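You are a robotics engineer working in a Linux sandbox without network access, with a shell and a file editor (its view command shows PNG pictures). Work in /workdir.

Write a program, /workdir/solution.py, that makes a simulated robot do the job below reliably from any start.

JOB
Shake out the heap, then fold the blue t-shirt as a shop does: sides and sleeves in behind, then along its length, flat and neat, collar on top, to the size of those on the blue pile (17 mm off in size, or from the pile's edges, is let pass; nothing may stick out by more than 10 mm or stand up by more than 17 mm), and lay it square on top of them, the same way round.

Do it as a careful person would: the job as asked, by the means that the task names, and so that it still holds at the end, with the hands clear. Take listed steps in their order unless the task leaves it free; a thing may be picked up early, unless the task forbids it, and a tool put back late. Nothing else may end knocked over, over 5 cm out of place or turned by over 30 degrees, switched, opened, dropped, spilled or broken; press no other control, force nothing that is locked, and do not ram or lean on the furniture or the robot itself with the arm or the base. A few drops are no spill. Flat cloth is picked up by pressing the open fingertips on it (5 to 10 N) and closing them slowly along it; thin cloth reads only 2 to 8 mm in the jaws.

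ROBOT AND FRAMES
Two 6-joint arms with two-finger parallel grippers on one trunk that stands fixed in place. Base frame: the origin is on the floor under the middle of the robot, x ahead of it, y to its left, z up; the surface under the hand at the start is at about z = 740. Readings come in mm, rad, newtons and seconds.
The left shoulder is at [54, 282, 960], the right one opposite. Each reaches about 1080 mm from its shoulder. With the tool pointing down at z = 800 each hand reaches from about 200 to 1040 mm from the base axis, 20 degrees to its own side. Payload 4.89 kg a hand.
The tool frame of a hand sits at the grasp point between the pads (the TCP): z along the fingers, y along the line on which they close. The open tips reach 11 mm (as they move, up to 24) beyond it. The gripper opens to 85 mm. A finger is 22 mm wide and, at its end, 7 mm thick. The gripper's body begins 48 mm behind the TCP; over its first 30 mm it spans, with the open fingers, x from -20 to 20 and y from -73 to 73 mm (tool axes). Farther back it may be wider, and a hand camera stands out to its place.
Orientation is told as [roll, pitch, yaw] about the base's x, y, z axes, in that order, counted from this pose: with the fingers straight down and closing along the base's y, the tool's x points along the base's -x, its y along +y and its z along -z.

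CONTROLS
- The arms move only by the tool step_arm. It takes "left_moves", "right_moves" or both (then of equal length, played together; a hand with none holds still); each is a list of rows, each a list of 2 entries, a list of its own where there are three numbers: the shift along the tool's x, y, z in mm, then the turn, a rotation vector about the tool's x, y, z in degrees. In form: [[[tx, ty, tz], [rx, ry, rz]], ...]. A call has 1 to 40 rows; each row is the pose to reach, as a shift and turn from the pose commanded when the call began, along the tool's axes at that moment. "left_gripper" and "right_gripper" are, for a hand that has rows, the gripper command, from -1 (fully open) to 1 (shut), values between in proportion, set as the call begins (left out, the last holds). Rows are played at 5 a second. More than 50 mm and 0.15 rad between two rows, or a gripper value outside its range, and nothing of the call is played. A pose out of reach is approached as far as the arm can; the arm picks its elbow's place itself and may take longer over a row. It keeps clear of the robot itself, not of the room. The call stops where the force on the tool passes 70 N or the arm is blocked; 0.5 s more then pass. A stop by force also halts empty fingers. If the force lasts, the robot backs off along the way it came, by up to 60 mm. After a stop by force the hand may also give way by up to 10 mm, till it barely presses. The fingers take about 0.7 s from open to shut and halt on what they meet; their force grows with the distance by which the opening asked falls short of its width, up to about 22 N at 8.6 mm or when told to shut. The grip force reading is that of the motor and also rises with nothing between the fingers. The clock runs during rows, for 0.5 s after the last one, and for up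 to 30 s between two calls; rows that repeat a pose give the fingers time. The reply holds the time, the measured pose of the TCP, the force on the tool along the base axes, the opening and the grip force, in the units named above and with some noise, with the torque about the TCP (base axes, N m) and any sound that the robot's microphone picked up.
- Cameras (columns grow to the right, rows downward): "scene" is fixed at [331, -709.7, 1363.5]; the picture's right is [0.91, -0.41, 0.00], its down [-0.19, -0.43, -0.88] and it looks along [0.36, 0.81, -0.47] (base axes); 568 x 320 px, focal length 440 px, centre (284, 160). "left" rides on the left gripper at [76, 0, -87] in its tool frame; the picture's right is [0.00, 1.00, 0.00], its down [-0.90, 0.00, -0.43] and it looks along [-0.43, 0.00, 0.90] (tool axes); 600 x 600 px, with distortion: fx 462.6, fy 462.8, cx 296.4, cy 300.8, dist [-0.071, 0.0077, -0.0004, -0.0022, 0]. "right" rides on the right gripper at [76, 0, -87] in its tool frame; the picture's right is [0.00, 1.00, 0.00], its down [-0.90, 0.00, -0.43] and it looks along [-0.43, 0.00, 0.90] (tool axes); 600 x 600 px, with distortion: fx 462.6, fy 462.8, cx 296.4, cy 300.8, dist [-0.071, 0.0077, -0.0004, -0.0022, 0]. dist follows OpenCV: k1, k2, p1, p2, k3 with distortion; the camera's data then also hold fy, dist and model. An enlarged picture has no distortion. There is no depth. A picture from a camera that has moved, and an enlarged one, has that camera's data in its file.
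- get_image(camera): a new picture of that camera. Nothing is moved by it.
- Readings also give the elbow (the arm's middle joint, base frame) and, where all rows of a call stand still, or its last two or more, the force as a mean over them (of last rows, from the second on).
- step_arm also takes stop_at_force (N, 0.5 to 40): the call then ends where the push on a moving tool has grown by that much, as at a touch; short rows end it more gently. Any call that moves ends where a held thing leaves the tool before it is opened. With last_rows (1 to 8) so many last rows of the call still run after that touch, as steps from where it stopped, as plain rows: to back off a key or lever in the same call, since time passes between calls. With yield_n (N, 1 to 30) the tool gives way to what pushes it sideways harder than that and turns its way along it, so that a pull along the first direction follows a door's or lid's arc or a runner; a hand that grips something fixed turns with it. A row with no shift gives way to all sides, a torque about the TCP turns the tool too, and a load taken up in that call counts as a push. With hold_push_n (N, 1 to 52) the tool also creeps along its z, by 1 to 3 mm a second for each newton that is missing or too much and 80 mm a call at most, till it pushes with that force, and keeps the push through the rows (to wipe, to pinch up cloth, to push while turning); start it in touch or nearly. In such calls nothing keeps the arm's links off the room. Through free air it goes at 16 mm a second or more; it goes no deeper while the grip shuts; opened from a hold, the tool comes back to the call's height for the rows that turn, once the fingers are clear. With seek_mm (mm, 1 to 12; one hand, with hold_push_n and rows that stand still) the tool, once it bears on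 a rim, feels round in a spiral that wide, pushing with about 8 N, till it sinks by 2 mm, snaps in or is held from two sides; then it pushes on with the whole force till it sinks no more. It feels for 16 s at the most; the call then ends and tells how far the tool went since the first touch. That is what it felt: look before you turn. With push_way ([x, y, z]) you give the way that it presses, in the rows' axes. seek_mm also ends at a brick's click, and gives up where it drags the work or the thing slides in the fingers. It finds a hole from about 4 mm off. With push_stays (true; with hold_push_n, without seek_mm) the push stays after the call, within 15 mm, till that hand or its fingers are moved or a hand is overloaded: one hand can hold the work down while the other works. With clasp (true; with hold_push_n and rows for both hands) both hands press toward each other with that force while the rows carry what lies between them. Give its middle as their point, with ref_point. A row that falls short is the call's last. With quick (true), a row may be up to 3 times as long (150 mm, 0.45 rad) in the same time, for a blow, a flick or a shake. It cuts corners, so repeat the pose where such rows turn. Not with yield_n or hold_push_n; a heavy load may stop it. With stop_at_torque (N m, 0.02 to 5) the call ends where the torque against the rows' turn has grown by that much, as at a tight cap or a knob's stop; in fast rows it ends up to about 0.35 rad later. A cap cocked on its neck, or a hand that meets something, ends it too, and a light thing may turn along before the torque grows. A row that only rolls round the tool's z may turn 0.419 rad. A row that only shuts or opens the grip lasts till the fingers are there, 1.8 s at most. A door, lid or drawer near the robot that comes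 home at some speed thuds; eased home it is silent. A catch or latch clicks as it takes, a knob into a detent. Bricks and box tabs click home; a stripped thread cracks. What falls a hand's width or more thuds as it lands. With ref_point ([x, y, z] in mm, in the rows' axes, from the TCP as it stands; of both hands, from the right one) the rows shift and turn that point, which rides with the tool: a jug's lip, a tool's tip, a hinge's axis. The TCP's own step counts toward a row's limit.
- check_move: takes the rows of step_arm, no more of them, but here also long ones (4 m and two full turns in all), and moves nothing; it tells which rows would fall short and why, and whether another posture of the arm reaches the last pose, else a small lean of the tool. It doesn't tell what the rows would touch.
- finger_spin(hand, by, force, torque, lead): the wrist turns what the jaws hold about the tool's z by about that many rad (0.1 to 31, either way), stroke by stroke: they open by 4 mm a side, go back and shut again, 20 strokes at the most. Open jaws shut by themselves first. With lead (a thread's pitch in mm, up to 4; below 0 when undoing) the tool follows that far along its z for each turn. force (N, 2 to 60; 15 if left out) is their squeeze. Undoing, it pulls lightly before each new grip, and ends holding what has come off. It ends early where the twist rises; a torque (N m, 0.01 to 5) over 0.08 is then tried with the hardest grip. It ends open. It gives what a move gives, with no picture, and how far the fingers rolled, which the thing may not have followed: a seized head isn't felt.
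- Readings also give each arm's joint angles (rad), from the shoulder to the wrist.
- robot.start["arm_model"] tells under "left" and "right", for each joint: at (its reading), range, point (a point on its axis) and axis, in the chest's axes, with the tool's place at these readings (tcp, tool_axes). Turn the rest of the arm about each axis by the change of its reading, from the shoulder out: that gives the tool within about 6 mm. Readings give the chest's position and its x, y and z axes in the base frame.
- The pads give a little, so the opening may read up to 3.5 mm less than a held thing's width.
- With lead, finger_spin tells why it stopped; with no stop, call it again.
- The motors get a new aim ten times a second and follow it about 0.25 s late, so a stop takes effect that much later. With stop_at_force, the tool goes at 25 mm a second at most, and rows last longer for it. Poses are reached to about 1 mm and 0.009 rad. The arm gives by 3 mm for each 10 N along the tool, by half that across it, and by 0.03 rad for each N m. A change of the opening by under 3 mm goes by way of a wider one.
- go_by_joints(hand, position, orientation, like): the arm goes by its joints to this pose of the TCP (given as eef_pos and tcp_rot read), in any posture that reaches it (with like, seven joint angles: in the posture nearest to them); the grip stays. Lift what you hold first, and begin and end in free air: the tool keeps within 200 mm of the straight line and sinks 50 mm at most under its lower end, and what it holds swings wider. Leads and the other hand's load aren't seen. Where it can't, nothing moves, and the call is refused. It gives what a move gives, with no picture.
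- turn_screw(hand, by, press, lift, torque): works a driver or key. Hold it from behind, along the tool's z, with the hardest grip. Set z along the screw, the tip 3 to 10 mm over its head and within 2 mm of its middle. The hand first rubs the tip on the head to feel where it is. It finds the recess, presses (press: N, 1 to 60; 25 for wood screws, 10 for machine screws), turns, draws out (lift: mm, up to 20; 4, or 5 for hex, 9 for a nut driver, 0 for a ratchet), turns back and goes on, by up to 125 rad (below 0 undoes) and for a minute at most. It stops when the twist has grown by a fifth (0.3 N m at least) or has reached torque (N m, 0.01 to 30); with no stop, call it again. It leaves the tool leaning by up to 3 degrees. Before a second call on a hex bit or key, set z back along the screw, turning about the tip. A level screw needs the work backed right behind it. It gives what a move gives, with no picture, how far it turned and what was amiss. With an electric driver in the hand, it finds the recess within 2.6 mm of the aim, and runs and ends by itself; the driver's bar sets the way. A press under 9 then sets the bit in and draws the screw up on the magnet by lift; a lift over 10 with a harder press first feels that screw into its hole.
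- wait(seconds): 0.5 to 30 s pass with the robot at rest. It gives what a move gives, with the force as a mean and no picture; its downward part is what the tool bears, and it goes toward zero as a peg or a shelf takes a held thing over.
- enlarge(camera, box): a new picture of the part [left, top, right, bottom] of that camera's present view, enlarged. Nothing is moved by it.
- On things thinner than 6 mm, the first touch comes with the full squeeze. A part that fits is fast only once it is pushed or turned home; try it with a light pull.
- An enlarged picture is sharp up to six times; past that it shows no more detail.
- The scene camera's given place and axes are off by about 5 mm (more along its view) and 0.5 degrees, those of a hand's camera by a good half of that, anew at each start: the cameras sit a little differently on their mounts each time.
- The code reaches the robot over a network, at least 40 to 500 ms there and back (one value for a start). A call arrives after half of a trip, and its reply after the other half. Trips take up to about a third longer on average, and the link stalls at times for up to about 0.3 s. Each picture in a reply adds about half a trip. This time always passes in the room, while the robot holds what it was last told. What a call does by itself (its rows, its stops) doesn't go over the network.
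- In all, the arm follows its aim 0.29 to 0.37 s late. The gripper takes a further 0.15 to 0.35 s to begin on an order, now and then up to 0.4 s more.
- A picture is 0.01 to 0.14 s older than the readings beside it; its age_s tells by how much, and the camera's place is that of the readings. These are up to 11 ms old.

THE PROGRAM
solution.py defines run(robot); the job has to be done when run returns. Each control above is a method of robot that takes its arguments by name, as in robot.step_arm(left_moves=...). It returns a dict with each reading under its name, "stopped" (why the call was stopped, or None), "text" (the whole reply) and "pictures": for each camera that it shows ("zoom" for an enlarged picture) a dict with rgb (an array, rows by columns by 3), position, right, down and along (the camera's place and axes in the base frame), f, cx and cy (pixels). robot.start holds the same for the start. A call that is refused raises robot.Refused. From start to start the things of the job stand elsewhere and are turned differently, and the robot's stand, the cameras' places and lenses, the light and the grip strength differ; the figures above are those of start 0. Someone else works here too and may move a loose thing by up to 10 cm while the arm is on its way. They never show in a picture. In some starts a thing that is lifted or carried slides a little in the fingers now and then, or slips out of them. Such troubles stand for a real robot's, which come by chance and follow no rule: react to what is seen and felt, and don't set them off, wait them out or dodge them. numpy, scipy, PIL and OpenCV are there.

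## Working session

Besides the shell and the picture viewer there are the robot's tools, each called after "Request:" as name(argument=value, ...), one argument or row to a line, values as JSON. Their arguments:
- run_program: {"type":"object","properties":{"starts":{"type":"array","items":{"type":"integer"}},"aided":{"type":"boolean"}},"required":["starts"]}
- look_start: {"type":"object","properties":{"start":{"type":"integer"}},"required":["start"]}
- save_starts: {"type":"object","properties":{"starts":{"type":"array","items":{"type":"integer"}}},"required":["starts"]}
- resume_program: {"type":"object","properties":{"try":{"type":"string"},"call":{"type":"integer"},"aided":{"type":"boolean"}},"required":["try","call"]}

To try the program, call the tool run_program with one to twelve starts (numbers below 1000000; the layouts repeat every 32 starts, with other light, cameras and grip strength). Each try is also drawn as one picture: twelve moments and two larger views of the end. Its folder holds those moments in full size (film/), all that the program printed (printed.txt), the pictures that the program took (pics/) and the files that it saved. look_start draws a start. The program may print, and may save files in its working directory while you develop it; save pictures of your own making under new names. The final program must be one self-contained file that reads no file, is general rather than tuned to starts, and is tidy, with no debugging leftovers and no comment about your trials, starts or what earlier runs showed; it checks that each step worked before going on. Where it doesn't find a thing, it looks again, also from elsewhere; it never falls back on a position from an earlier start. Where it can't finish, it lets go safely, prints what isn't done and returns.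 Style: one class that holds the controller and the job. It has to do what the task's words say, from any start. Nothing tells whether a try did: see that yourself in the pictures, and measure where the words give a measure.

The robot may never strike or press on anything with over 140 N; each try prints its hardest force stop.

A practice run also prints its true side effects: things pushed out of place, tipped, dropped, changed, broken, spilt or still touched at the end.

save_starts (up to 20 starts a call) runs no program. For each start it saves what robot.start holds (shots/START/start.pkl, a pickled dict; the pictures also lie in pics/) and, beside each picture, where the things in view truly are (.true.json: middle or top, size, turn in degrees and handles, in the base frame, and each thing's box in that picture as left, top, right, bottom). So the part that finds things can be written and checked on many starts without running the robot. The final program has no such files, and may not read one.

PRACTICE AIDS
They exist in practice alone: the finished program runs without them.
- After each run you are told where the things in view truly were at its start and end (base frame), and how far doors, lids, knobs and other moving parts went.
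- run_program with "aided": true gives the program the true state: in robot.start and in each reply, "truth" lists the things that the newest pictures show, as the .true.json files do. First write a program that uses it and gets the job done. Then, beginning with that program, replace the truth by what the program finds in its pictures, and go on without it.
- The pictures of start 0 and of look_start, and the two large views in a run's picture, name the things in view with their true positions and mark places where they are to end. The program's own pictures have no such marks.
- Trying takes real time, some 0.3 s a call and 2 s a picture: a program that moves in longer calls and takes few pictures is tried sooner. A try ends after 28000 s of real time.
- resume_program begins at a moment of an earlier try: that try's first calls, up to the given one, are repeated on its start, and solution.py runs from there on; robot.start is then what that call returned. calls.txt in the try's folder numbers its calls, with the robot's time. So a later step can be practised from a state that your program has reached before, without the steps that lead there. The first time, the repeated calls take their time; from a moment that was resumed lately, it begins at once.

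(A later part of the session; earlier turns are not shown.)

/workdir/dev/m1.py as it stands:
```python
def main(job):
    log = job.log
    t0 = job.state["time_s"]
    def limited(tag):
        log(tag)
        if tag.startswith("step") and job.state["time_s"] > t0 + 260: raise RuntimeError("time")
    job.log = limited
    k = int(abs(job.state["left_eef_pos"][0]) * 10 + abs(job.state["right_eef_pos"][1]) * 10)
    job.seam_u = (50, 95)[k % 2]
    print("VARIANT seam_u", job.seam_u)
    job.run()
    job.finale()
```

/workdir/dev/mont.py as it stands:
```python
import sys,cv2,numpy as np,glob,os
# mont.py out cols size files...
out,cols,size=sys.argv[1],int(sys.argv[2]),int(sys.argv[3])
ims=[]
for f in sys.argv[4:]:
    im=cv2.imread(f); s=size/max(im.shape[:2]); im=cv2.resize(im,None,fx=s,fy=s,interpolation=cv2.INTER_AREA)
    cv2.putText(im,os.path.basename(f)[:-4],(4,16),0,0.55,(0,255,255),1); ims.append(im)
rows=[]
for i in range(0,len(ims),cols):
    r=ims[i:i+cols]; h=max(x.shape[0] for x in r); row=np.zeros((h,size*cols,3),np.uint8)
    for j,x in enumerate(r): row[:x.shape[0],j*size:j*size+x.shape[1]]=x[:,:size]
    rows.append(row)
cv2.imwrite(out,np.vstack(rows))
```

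View /workdir/view/m.png

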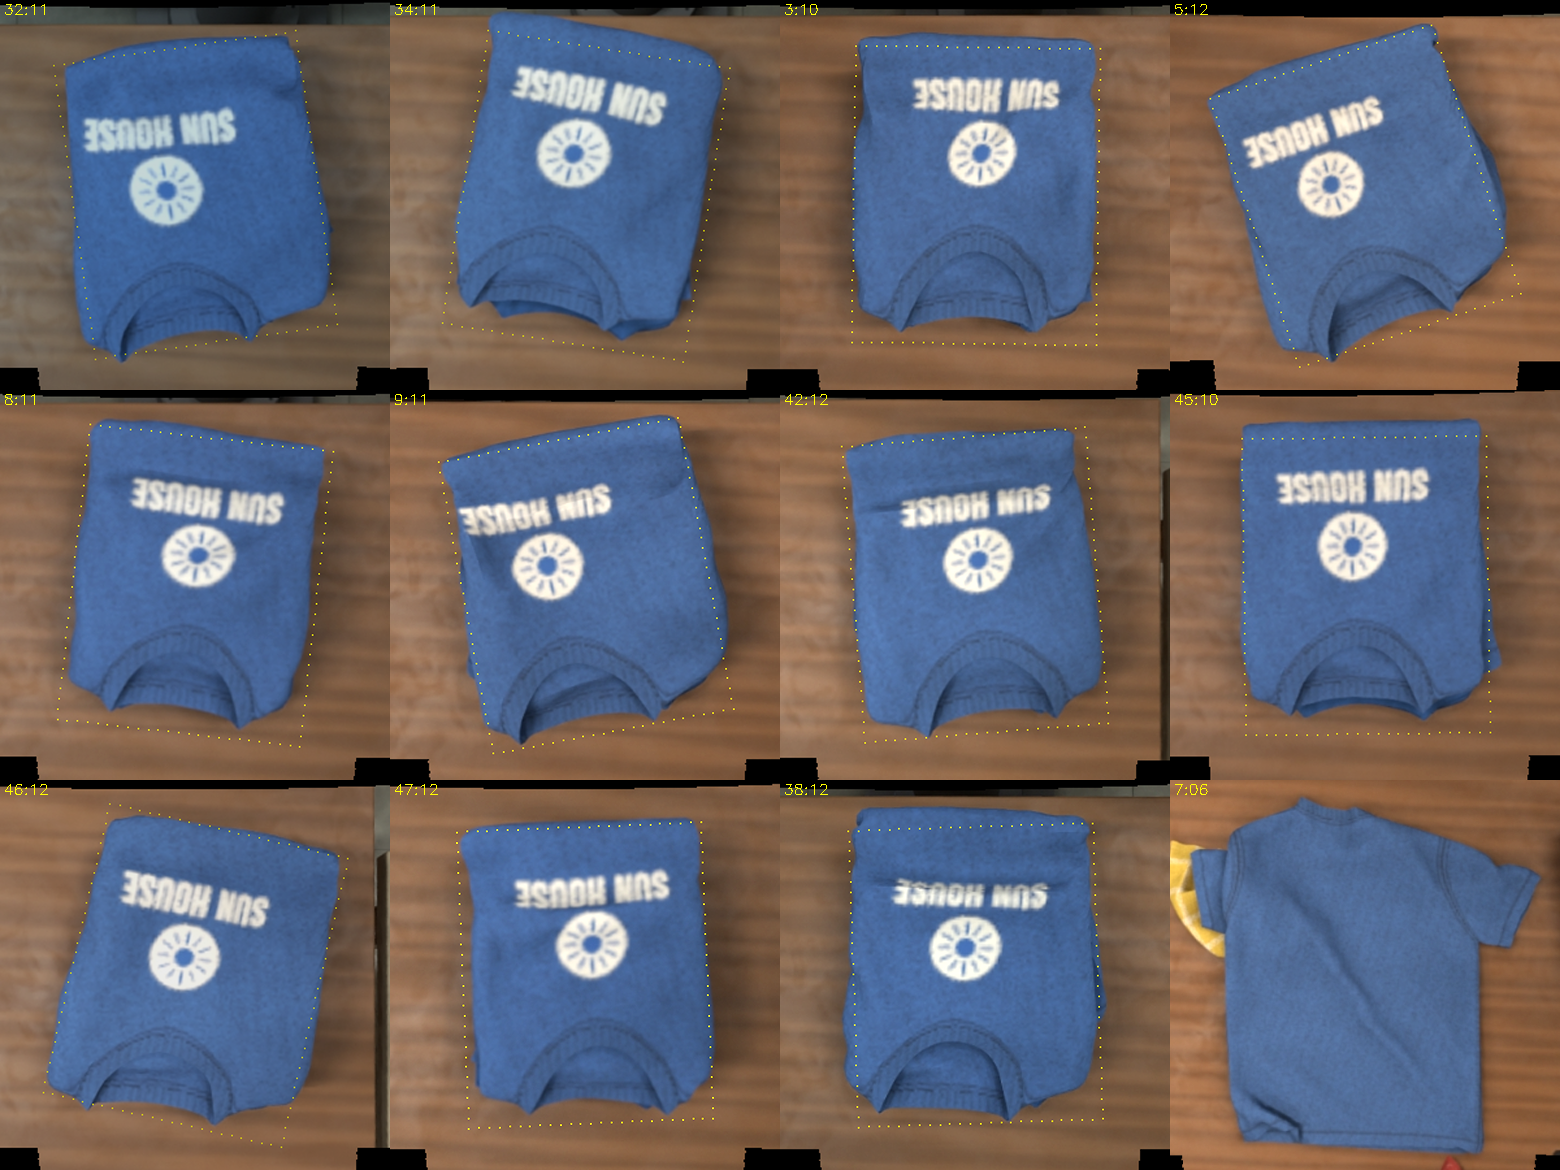

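View /workdir/view/n.png

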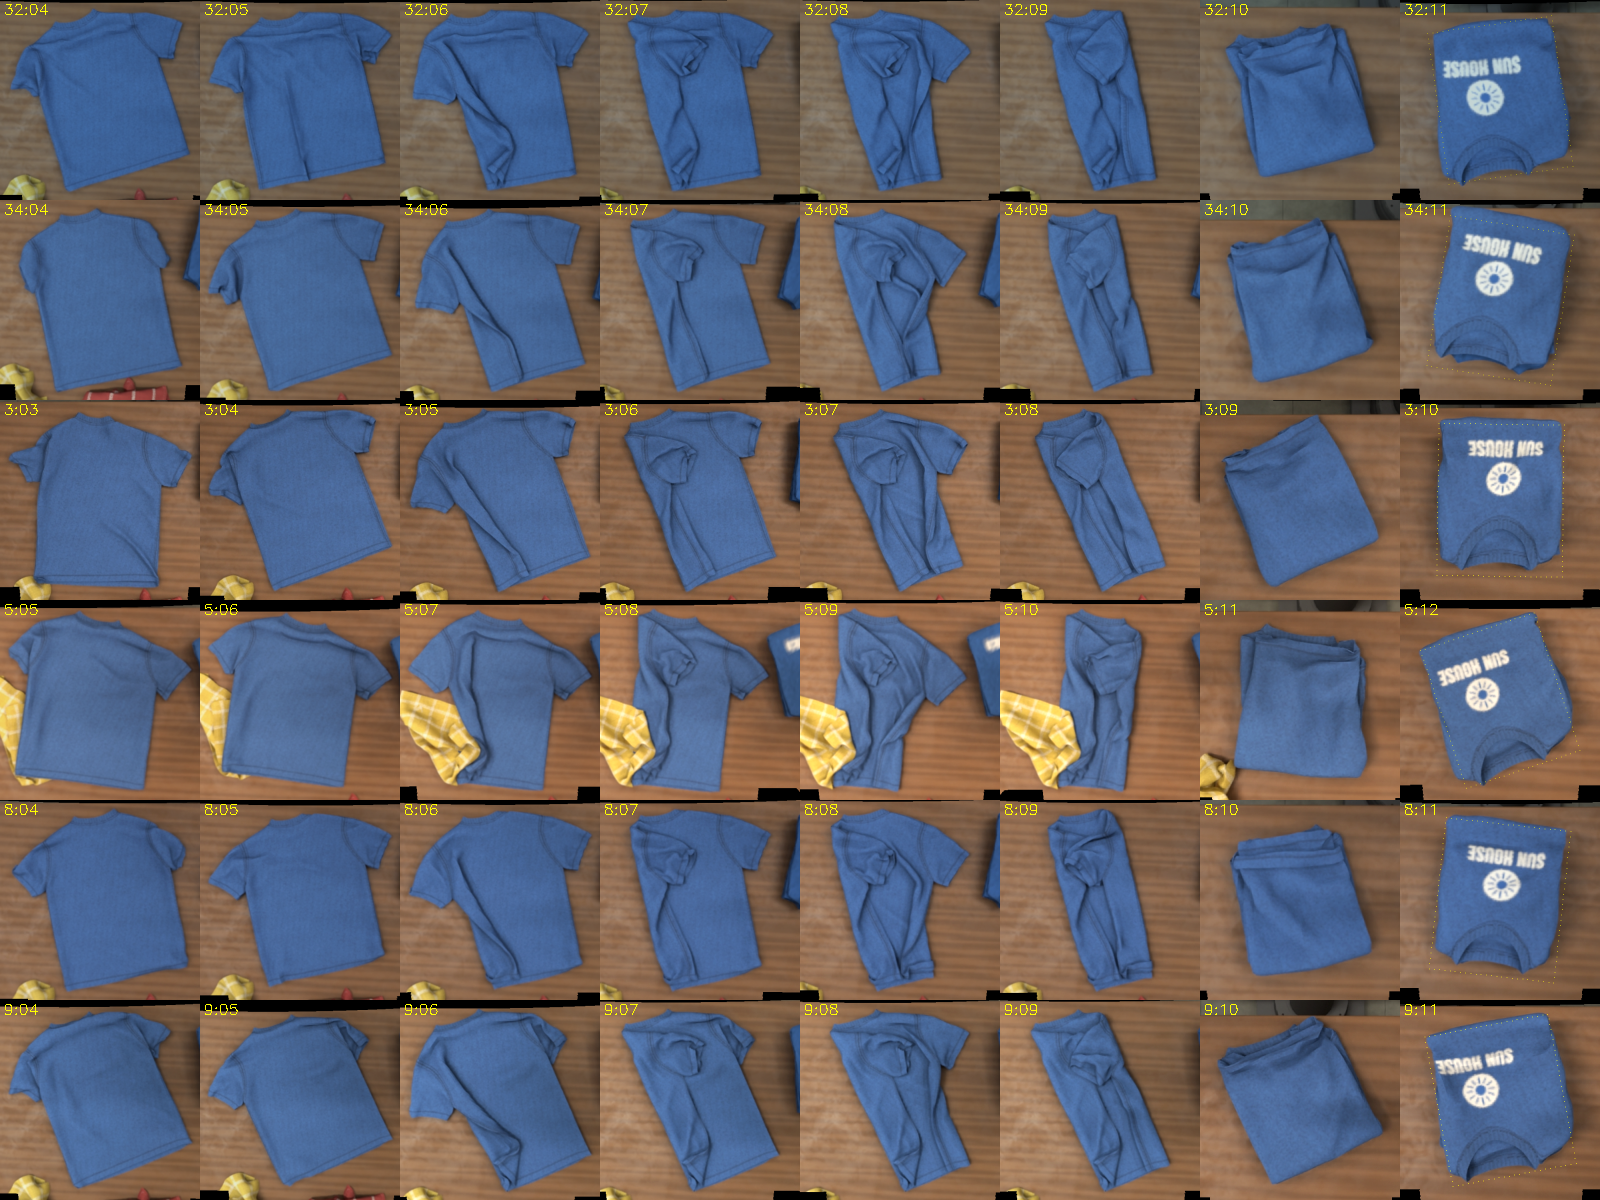

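```bash
cd /workdir; python3 dev/mont.py view/m.png 5 320 runs/018_start5/survey00.png runs/018_start5/top0[2-5].png runs/018_start7/survey00.png runs/018_start7/top0[2-6].png runs/018_start34/top03.png runs/018_start42/top04.png runs/018_start46/top04.png runs/018_start38/top03.png; for s in 5 7; do grep -v "truth\|changed\|SHORT.*as much" runs/018_start$s/log.txt | head -32 | cut -c1-175; done; for s in 34 42 46; do echo $s; grep "fit\|sleeves\|shoulders\|step" runs/018_start$s/log.txt | cut -c1-175; done; sed -n '1,3p;66,70p' runs/017_start0/calls.txt
```

```text
VARIANT seam_u 95
    survey pile [427.55 202.13] 18.44 shirt [712.02 295.96] {'collar near': ([692.0, -36.0], -156), 'collar far': ([708.0, -180.0], 176), 'open': ([292.0, -132.0], 0)}
       true [424. 197. 771.] 17.0
       true [433. 208. 750.] 15.0
    view 1 c 5 origin [417.0, -6.0]
    fit 0 0
[28s r165 c12] pinched l:[617, 357, 3] L0.01 F[0.3, 1.1, 5.3] w4.4 g5.6 r:[723, 198, 2] L0.02 F[1.8, 0.3, 4.7] w4.4 g3.4
[31s r207 c14] pinched anew l:[617, 357, 3] L0.01 F[0.2, 0.3, 7.5] w3.5 g14.0 r:[723, 198, 2] L0.02 F[1.2, -0.4, 5.3] w3.5 g21.8
[44s r353 c16] taut 473 l:[394, 103, 519] L0.01 F[-0.6, -2.8, -0.3] w3.1 g24.0 r:[395, -370, 517] L0.01 F[0.3, 3.0, -0.6] w3.2 g22.3
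[49s r394 c19] taut 478 l:[393, 106, 519] L0.01 F[-0.6, -2.6, -0.9] w3.1 g24.0 r:[395, -373, 517] L0.01 F[-0.3, 4.1, 0.3] w3.2 g22.0
[56s r466 c22] laid l:[649, 102, 12] L0.00 F[-0.9, -0.7, -0.1] w3.1 g23.8 r:[645, -362, 11] L0.00 F[-0.2, 0.5, 0.3] w3.2 g21.8
[60s r488 c24] step tips l:[648, 101, 110] L0.00 F[0.7, 0.0, -0.5] w36.4 g0.1 r:[646, -363, 112] L0.00 F[-0.6, 0.3, -0.3] w36.1 g0.1
    view 2 c 26 origin [234.0, -427.0]
    fit 0.4 1.0
[77s r539 c33] pinched l:[415, 55, 2] L0.00 F[1.3, -1.1, 8.8] w2.6 g23.4 r:[395, -239, 2] L0.00 F[1.0, 0.3, 5.0] w2.2 g23.7
[82s r586 c35] taut 325 l:[352, -11, 484] L0.00 F[0.0, -1.4, -0.3] w2.6 g23.5 r:[331, -331, 484] L0.00 F[1.5, 1.3, 0.1] w2.2 g23.5
[90s r650 c38] laid l:[712, -37, 7] L0.00 F[-0.3, -1.8, 1.2] w2.6 g23.6 r:[691, -355, 6] L0.00 F[-0.3, 0.6, 0.2] w2.2 g23.8
[94s r678 c40] step hem l:[710, -38, 107] L0.00 F[0.4, -0.7, -0.2] w36.4 g0.1 r:[691, -356, 106] L0.00 F[0.9, -1.2, -1.3] w36.5 g0.0
    view 3 c 42 origin [217.0, -486.0]
    fit 0.7 0.87
[110s r739 c48] pinched l:[731, -47, 2] L0.01 F[-2.2, 0.6, 5.9] w2.7 g23.6 r:[722, -335, 2] L0.01 F[0.4, 1.5, 4.8] w2.8 g23.2
[117s r805 c50] taut 318 l:[351, -5, 485] L0.00 F[0.0, -1.8, -0.3] w2.7 g24.4 r:[328, -317, 484] L0.00 F[0.4, 1.9, -0.8] w2.8 g23.6
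[126s r895 c53] laid l:[712, -31, 9] L0.00 F[0.1, -0.9, 0.1] w2.7 g23.9 r:[690, -342, 9] L0.00 F[-0.5, 0.7, 1.9] w2.8 g24.1
[130s r921 c55] step hem l:[712, -33, 107] L0.00 F[0.1, -1.2, -0.3] w36.1 g0.1 r:[690, -343, 108] L0.00 F[-0.6, 0.0, -0.1] w36.0 g0.0
    view 4 c 57 origin [209.0, -466.0]
    fit 0.92 1.0
    sleeves [2099 3115] [204.17 215.63] hem [ 0. -2. -3. -3. -2. -1.  0.  2.  1.  0. -1.] sides -9.69 0.04 yoke [376. 400. 417. 427. 436. 415. 399.]
    shoulders [ 380.29  145.    365.83 -135.  ]
[145s r969 c63] pinched l:[374, -29, 2] L0.00 F[0.9, -1.1, 5.8] w2.3 g24.1 r:[328, -306, 3] L0.03 F[1.3, -0.1, 4.8] w2.8 g24.2
[150s r1016 c65] taut 310 l:[680, -48, 437] L0.16 F[-0.9, -1.0, 0.0] w2.3 g23.6 r:[614, -352, 437] L0.00 F[1.1, 1.2, -0.7] w2.8 g24.0
[158s r1088 c68] laid l:[367, 15, 8] L0.00 F[0.1, -0.6, 0.4] w2.3 g23.8 r:[303, -283, 8] L0.10 F[0.1, 0.2, 1.1] w2.8 g24.1
[162s r1110 c70] step shoulders l:[365, 15, 108] L0.00 F[0.7, 0.3, 0.6] w36.2 g0.0 r:[303, -282, 108] L0.10 F[-0.2, 1.0, -1.1] w35.9 g0.1
VARIANT seam_u 50
    survey pile [375.17  -8.71] 11.32 shirt [680.79  35.06] {'collar near': ([652.0, -300.0], -164), 'collar far': ([660.0, -356.0], 180), 'open': ([236.0, -356.0], 0)}
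    view 1 c 5 origin [384.0, -258.0]
    fit 0 0
[27s r157 c12] pinched l:[596, 119, 1] L0.01 F[1.3, -0.5, 5.5] w3.2 g32.7 r:[673, -55, 2] L0.01 F[0.6, -2.3, 5.8] w3.6 g13.5
[40s r303 c14] taut 476 l:[341, -116, 519] L0.26 F[-0.3, -2.7, -0.5] w3.2 g32.7 r:[345, -592, 520] L0.01 F[-1.3, 3.0, -0.3] w3.6 g13.3
[45s r343 c17] taut 484 l:[341, -114, 521] L0.26 F[-0.1, -3.2, 0.6] w3.2 g32.9 r:[339, -597, 518] L0.01 F[0.2, 3.7, 0.6] w3.6 g13.3
[62s r500 c21] laid l:[592, -124, 8] L0.00 F[-0.2, -0.7, 0.2] w3.2 g33.0 r:[593, -586, 11] L0.00 F[-0.8, 0.6, -0.7] w2.6 g32.4
[66s r522 c23] step tips l:[592, -125, 107] L0.00 F[0.7, 0.3, -0.8] w35.5 g0.2 r:[593, -588, 109] L0.00 F[-0.5, -0.1, -0.3] w36.0 g0.1
    view 2 c 25 origin [158.0, -656.0]
    fit 0.34 1.0
[82s r578 c32] pinched l:[341, -164, 2] L0.01 F[1.0, -0.3, 7.2] w2.3 g33.0 r:[318, -451, 6] L0.50 F[1.6, 1.8, 7.5] w1.9 g33.5
[88s r625 c34] taut 318 l:[321, -186, 484] L0.00 F[-0.8, -1.9, -1.1] w2.3 g33.1 r:[270, -501, 487] L0.18 F[1.1, 1.4, 0.8] w1.9 g32.6
[105s r754 c38] laid l:[676, -241, 38] L0.06 F[0.1, -1.2, -0.2] w1.5 g33.3 r:[631, -550, 44] L0.00 F[-0.6, 1.2, 0.1] w1.9 g32.6
[108s r766 c40] step hem l:[674, -242, 138] L0.06 F[-0.7, 0.4, 0.3] w35.5 g0.1 r:[632, -548, 144] L0.00 F[-0.6, -0.3, 0.4] w36.3 g0.1
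    view 3 c 42 origin [166.0, -677.0]
    fit 0.61 0.83
[130s r871 c49] pinched l:[434, -194, 3] L0.01 F[-0.5, 0.8, 7.6] w4.3 g6.8 r:[346, -595, 1] L0.01 F[0.8, -1.1, 5.9] w3.6 g33.2
[134s r902 c51] pinched anew l:[434, -194, 3] L0.01 F[-0.8, 0.6, 5.2] w3.8 g20.8 r:[346, -595, 1] L0.01 F[0.8, -0.3, 6.2] w3.6 g32.5
[141s r970 c53] taut 471 l:[359, -111, 519] L0.00 F[0.5, -2.6, -0.6] w3.8 g20.5 r:[330, -582, 518] L0.01 F[-0.4, 2.7, 0.0] w3.6 g32.5
[145s r1006 c56] taut 477 l:[359, -110, 515] L0.00 F[0.3, -3.6, 0.7] w3.8 g20.9 r:[330, -586, 516] L0.01 F[0.9, 3.3, -0.1] w3.6 g32.4
[153s r1076 c59] laid l:[617, -139, 12] L0.00 F[-0.3, -0.5, 0.3] w3.8 g20.3 r:[584, -592, 8] L0.00 F[-0.3, 0.9, 0.4] w3.6 g32.1
[156s r1098 c61] step tips l:[617, -135, 110] L0.00 F[0.3, -0.3, 0.1] w36.2 g0.1 r:[583, -592, 112] L0.00 F[0.3, 0.1, -0.4] w36.3 g0.1
    view 4 c 63 origin [178.0, -655.0]
    fit 0.34 0.99
[173s r1141 c70] pinched l:[376, -156, 2] L0.01 F[2.3, -0.4, 7.8] w2.6 g32.8 r:[331, -441, 5] L0.36 F[1.8, 0.9, 6.7] w3.0 g32.7
[178s r1184 c72] taut 315 l:[283, -199, 483] L0.00 F[0.7, -3.5, -0.2] w2.6 g32.8 r:[285, -514, 486] L0.13 F[-0.5, 2.7, -0.5] w2.1 g33.2
[196s r1333 c76] laid l:[647, -201, 47] L0.00 F[-0.1, -1.0, -0.4] w2.6 g32.7 r:[645, -509, 47] L0.00 F[-0.2, 1.9, -0.3] w2.1 g32.6
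[200s r1356 c78] step hem l:[645, -201, 146] L0.00 F[-0.3, 0.0, -0.6] w35.5 g0.1 r:[644, -510, 143] L0.00 F[-0.5, 0.5, -0.4] w36.6 g0.1
    view 5 c 80 origin [168.0, -653.0]
    fit 0.5 0.8
[218s r1435 c87] pinched l:[671, -198, 2] L0.00 F[-0.7, 0.0, 5.8] w2.5 g33.0 r:[675, -487, 2] L0.00 F[-0.6, 1.0, 7.7] w2.8 g32.5
34
    fit 0 0
[58s r515 c23] step tips l:[708, -230, 110] L0.10 F[0.1, 0.3, 0.1] w36.0 g0.2 r:[680, -693, 110] L0.00 F[0.4, 0.6, -0.6] w36.1 g0.1
    fit 0.37 1.0
[92s r704 c39] step hem l:[742, -227, 104] L0.18 F[-0.1, -0.6, -0.5] w36.1 g0.1 r:[806, -537, 107] L0.00 F[-0.5, -0.7, 0.1] w36.6 g0.1
    fit 0.68 0.97
[126s r863 c54] step hem l:[742, -227, 110] L0.18 F[0.7, 0.3, -0.7] w36.0 g0.1 r:[805, -534, 106] L0.00 F[0.1, -1.3, 0.2] w35.5 g0.1
    fit 0.9 1.0
    sleeves [2097 1700] [188.84 192.75] hem [-3. -2. -1. -0. -0.  0. -0.  0.  0.  0. -1.] sides -2.36 2.94 yoke [393. 406. 420. 429. 437. 416. 402.]
    shoulders [ 388.35  145.    379.39 -145.  ]
[160s r1031 c70] step shoulders l:[335, -336, 106] L0.24 F[0.2, -0.5, -0.3] w36.7 g0.0 r:[421, -635, 107] L0.00 F[-0.2, -1.0, -0.6] w35.8 g0.1
    fit 1.0 1.0
    sleeves [5565 6927] [235.77 245.64] hem [-2. -2. -2. -2. -2. -2. -2. -1.  2.  0.  0.] sides -1.31 4.01 yoke [391. 406. 419. 421. 429. 412. 399.]
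42
    fit 0 0
[57s r482 c23] step tips l:[591, -55, 112] L0.00 F[-0.1, 0.8, -0.4] w36.5 g0.1 r:[590, -512, 109] L0.00 F[0.6, 0.6, -0.3] w36.0 g0.1
    fit 0.35 0.99
[89s r659 c39] step hem l:[662, -80, 110] L0.00 F[-0.1, 0.0, -0.5] w36.7 g0.1 r:[678, -392, 107] L0.00 F[0.5, 0.6, -1.6] w36.4 g0.0
    fit 0.98 0.97
    sleeves [2512 1711] [215.91 195.46] hem [ 3. -0. -0. -1. -0. -1. -1. -2. -1.  0.  5.] sides -6.01 -1.71 yoke [366. 393. 415. 424. 433. 412. 384.]
    shoulders [ 359.84  145.    380.08 -105.  ]
[122s r846 c55] step shoulders l:[274, -168, 106] L0.02 F[-0.7, -1.0, 0.5] w36.5 g0.1 r:[312, -440, 109] L0.20 F[0.0, 0.5, -0.1] w36.6 g0.0
    fit 0.47 0.89
[154s r1008 c70] step hem l:[661, -89, 107] L0.00 F[0.4, 0.9, 0.0] w36.4 g0.1 r:[681, -404, 109] L0.00 F[0.5, -0.8, -0.7] w35.9 g0.0
    fit 0.97 0.94
    sleeves [3187 1856] [221.25 199.74] hem [-1. -0.  0.  1.  1.  1.  1.  1.  2.  6. 19.] sides -14.6 3.81 yoke [385. 400. 413. 414. 423. 403. 385.]
    shoulders [ 367.1   145.    372.42 -145.  ]
[186s r1207 c85] step shoulders l:[273, -148, 107] L0.00 F[0.1, -0.2, -0.1] w36.2 g0.1 r:[316, -458, 107] L0.18 F[0.1, 0.2, 0.1] w35.9 g0.0
    fit 1.0 1.0
    sleeves [5668 4544] [242.07 226.7 ] hem [-3. -3.  0.  3.  3.  2.  2.  4.  3.  3.  2.] sides -5.16 3.41 yoke [388. 401. 415. 413. 421. 400. 386.]
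46
    fit 0 0
[49s r415 c21] step tips l:[686, -83, 110] L0.00 F[-0.6, 0.7, 0.8] w36.3 g0.2 r:[686, -533, 109] L0.00 F[0.2, 0.1, -0.3] w36.4 g0.0
    fit 0.34 0.94
[83s r573 c37] step hem l:[757, -118, 141] L0.00 F[-0.4, -0.7, 0.2] w36.3 g0.0 r:[757, -433, 142] L0.00 F[-0.4, 0.2, -0.7] w35.8 g0.1
    fit 0.97 0.96
    sleeves [1744 1418] [200.63 190.32] hem [ 0. -0. -0. -2. -2. -2. -1. -0.  1.  1. 10.] sides -5.95 -0.14 yoke [376. 400. 419. 426. 435. 413. 388.]
    shoulders [ 366.72  145.    365.49 -135.  ]
[122s r829 c54] step shoulders l:[372, -153, 107] L0.00 F[0.2, 0.3, 0.1] w36.9 g0.0 r:[414, -453, 107] L0.00 F[-0.6, -0.4, 0.2] w36.0 g0.0
    fit 0.55 1.0
[155s r1001 c69] step hem l:[758, -122, 110] L0.00 F[-0.3, -0.7, -0.4] w36.0 g0.0 r:[759, -435, 111] L0.00 F[0.7, 0.2, -0.9] w36.4 g0.1
    fit 1.0 1.0
    sleeves [2182 2533] [197.45 203.  ] hem [-1. -1. -0. -0.  0. -0.  0.  0. -0. -1. -0.] sides -6.2 0.45 yoke [393. 406. 422. 421. 430. 408. 394.]
    shoulders [ 380.42  145.    373.81 -145.  ]
[196s r1245 c87] step shoulders l:[361, -149, 107] L0.00 F[0.7, -0.1, -0.1] w35.3 g0.0 r:[404, -460, 107] L0.00 F[-0.3, 0.0, -0.3] w36.1 g0.0
    fit 0.85 1.0
    sleeves [6100 5732] [238.9  237.16] hem [0. 2. 2. 2. 1. 1. 2. 2. 2. 2. 2.] sides -3.7 -0.1 yoke [377. 386. 400. 402. 418. 400. 389.]
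1 2.6 s step_arm
2 2.8 s get_image
3 3.0 s get_image
66 155.6 s step_arm
67 160.7 s step_arm
68 160.8 s get_image
69 165.0 s step_arm
70 165.1 s get_image
```

View /workdir/view/m.png

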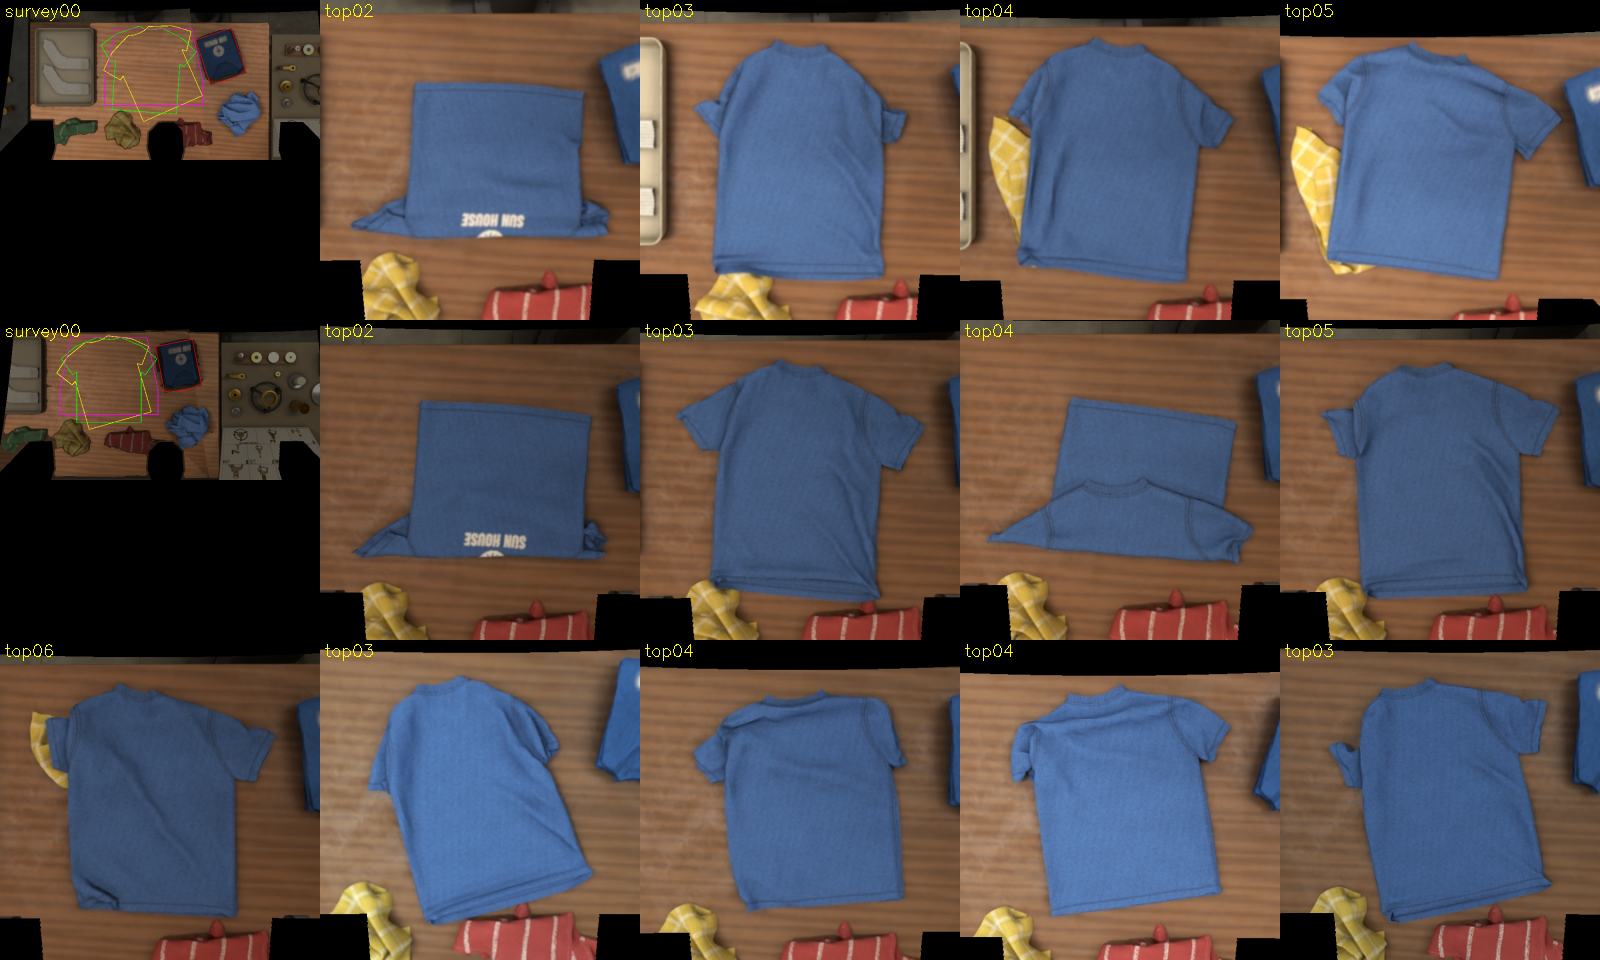

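```bash
cd /workdir; tail -42 runs/008_start9/solution.py | cut -c1-220; cut -c1-330 runs/008_start9/log.txt | grep -v "^ *left\|^ *right" | head -30
```

```text
        self.hold(targets, 2, hold_push_n=force)
        self.log("pressed")
        self.hold(targets, 1, grip=0, hold_push_n=force)
        self.log("shut")

    def grasp_pose(self, hand, xy, closing, prefer=0.0, height=0.0):
        q = pose(xy, height, self.yaw_for(hand, xy, closing, prefer))
        return self.reachable(hand, q, normal(unit(closing)), 800, 0.8)

    def tip_of(self, outline, point, inset=14.0):
        near = outline[np.linalg.norm(outline - point, axis=1) < 45]
        inward = unit(near.mean(0) - point)
        return point + inset * inward, inward
UP=vec(0,0,1,0,0,0)
class Ex(Core):
    def fold(self,moves,opening=36,end=12,apex=0.7,force=6,heights=None):
        """moves: hand->(from,to,prefer)"""
        T={h:self.grasp_pose(h,a,b-a,pr,(heights or {}).get(h,0)) for h,(a,b,pr) in moves.items()}
        self.pinch(T,opening=opening,force=force)
        W={}
        for h,(a,b,pr) in moves.items():
            d=np.linalg.norm(b-a)/2
            W[h]=[self.reachable(h,pose(a+(b-a)*t,z*d*apex+e*end,T[h][3])) for t,z,e in((0.12,0.5,0.2),(0.4,1,0.3),(0.6,1,0.5),(0.88,0.45,1),(1,0,1))]
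        self.move(W,step=30,grip={h:0 for h in W},rest=1); self.log('over')
        self.hold(W,1,grip=30)
        self.move({h:[self.aim[h]+vec(*unit(b-a)*15,5,0,0,0),self.aim[h]+vec(*unit(b-a)*20,90,0,0,0)] for h,(a,b,pr) in moves.items()})
class Exp(Ex):
    def run(self):
        self.c=vec(500,-50)
        self.lpark=pose((430,500),400)
        self.fold({'right':(vec(400,155),vec(408,-118),0)})
        self.look('right',self.c,tag='sleeve',other=self.lpark)
        k=vec(*self.truth['blue t-shirt']['own_corners'][0][:2])
        self.fold({'right':(k+vec(-12,-3),vec(702,-50),0)})
        self.look('right',self.c,tag='hem',other=self.lpark)
        self.move({'right':[pose((650,-300),300)]})
        self.fold({'left':(vec(415,-258),vec(410,-38),0),'right':(vec(698,-208),vec(700,-60),np.pi-0.5)},end=16)
        self.move({'left':[self.lpark],'right':[pose((650,-200),300)]})
        self.look('right',self.c,tag='two',other=self.lpark)
        self.log('end')
def run(robot):
    Exp(robot).run()
[136.3 s, real 12] pressed l:[432.0, 500.0, 396.0] F[0.3, 0.0, 0.3] w85.2 g0.1 r:[403.0, 152.0, 1.0] F[-0.8, -0.6, 4.4] w36.3 g0.4
[137.9 s, real 21] shut l:[432.0, 500.0, 396.0] F[-0.7, 0.0, 0.5] w85.2 g0.0 r:[404.0, 152.0, 2.0] F[-0.2, -1.5, 7.6] w2.3 g37.4
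[141.5 s, real 45] over l:[432.0, 500.0, 396.0] F[0.7, -0.1, -0.4] w85.2 g0.0 r:[409.0, -117.0, 11.0] F[-1.1, 0.2, 1.4] w2.3 g37.9
   truth {'centre': [499.0, -98.0, 746.0], 'corners': [[310.0, 7.0, 750.0], [364.0, -255.0, 753.0], [716.0, -207.0, 742.0], [721.0, 31.0, 751.0]], 'top_z': 776.0, 'own_corners': [[725.0, -27.0, 760.0], [714.0, -206.0, 751.0], [420.0, -235.0, 747.0], [406.0, -121.0, 757.0]], 'lies_open': 0.7, 'neck': [302.0, -78.0, 742.0]}
[152.8 s, real 77] pressed l:[427.0, 500.0, 401.0] F[-0.8, 0.3, -0.2] w85.2 g0.1 r:[713.0, -30.0, 3.0] F[-1.4, -0.4, 5.7] w36.2 g0.2
[155.2 s, real 92] shut l:[427.0, 500.0, 401.0] F[0.1, -0.3, -0.1] w85.2 g0.1 r:[714.0, -29.0, 4.0] F[0.8, 1.9, 6.0] w2.5 g28.7
[157.2 s, real 103] over l:[428.0, 500.0, 401.0] F[0.1, 0.0, 1.0] w85.2 g0.1 r:[700.0, -51.0, 9.0] F[0.2, 0.0, 0.7] w2.5 g27.9
   truth {'centre': [499.0, -100.0, 746.0], 'corners': [[310.0, 6.0, 750.0], [363.0, -256.0, 752.0], [719.0, -206.0, 742.0], [724.0, -2.0, 751.0]], 'top_z': 776.0, 'own_corners': [[709.0, -54.0, 764.0], [716.0, -206.0, 751.0], [420.0, -235.0, 747.0], [408.0, -121.0, 757.0]], 'lies_open': 0.69, 'neck': [302.0, -78.0, 742.0]}
[172.4 s, real 132] pressed l:[412.0, -259.0, 4.0] F[0.2, 1.3, 2.7] w36.6 g0.2 r:[697.0, -210.0, 1.0] F[-0.8, -0.1, 7.5] w36.8 g0.8
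[174.2 s, real 143] shut l:[412.0, -259.0, 4.0] F[0.5, 1.2, 5.5] w3.5 g37.4 r:[697.0, -209.0, 2.0] F[0.5, 1.5, 5.8] w2.6 g38.3
[177.7 s, real 168] over l:[410.0, -36.0, 14.0] F[0.4, -0.9, 2.5] w3.5 g37.9 r:[700.0, -60.0, 12.0] F[-0.5, -1.2, 0.7] w2.6 g38.1
   truth {'centre': [502.0, -63.0, 749.0], 'corners': [[312.0, 2.0, 750.0], [294.0, -136.0, 742.0], [728.0, -130.0, 753.0], [726.0, 12.0, 751.0]], 'top_z': 787.0, 'own_corners': [[721.0, -36.0, 766.0], [719.0, -47.0, 758.0], [421.0, -59.0, 759.0], [409.0, -117.0, 755.0]], 'lies_open': 0.43, 'neck': [304.0, -81.0, 742.0]}
[186.5 s, real 197] end l:[433.0, 498.0, 401.0] F[0.2, -0.5, 0.2] w85.3 g0.1 r:[513.0, -50.0, 492.0] F[0.4, -0.1, 0.8] w85.1 g0.1
```

```bash
cd /workdir; ls; ls dev runs; wc -l dev/main.py dev/debug.py dev/m1.py; cat dev/build.sh
```

```text
__pycache__
dev
pics
runs
shots
solution.py
start0
view
dev:
base.py
build.sh
caps.py
core.py
debug.py
e1.py
e2.py
e3.py
e4.py
e5.py
e6.py
e7.py
e8.py
e9.py
ex.py
head.py
k1.py
k2.py
last.sh
m1.py
main.py
main_v1.py
main_v2.py
mock.py
mont.py
off.py
patch1.py
strip.py
t_free.py
t_plan.py
trymock.py

runs:
003_start0
004_start0
005_start14
005_start15
005_start6
006_start0
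006_start14
006_start15
006_start3
006_start5
006_start6
006_start7
006_start9
007_start9
008_start9
009_start9
010_start9
011_start9
012_start9
013_start0
013_start13
013_start14
013_start15
013_start2
013_start3
013_start5
013_start7
013_start8
013_start9
014_start0
014_start2
014_start3
014_start4
015_start0
015_start32
015_start64
016_start0
016_start10
016_start13
016_start14
016_start15
016_start2
016_start35
016_start37
016_start39
016_start41
017_start0
018_start3
018_start32
018_start34
018_start38
018_start42
018_start45
018_start46
018_start47
018_start5
018_start7
018_start8
018_start9
  906 dev/main.py
   99 dev/debug.py
   12 dev/m1.py
 1017 total
cd /workdir; cat dev/main.py dev/debug.py dev/$1.py > solution.py; python3 -m py_compile solution.py
```

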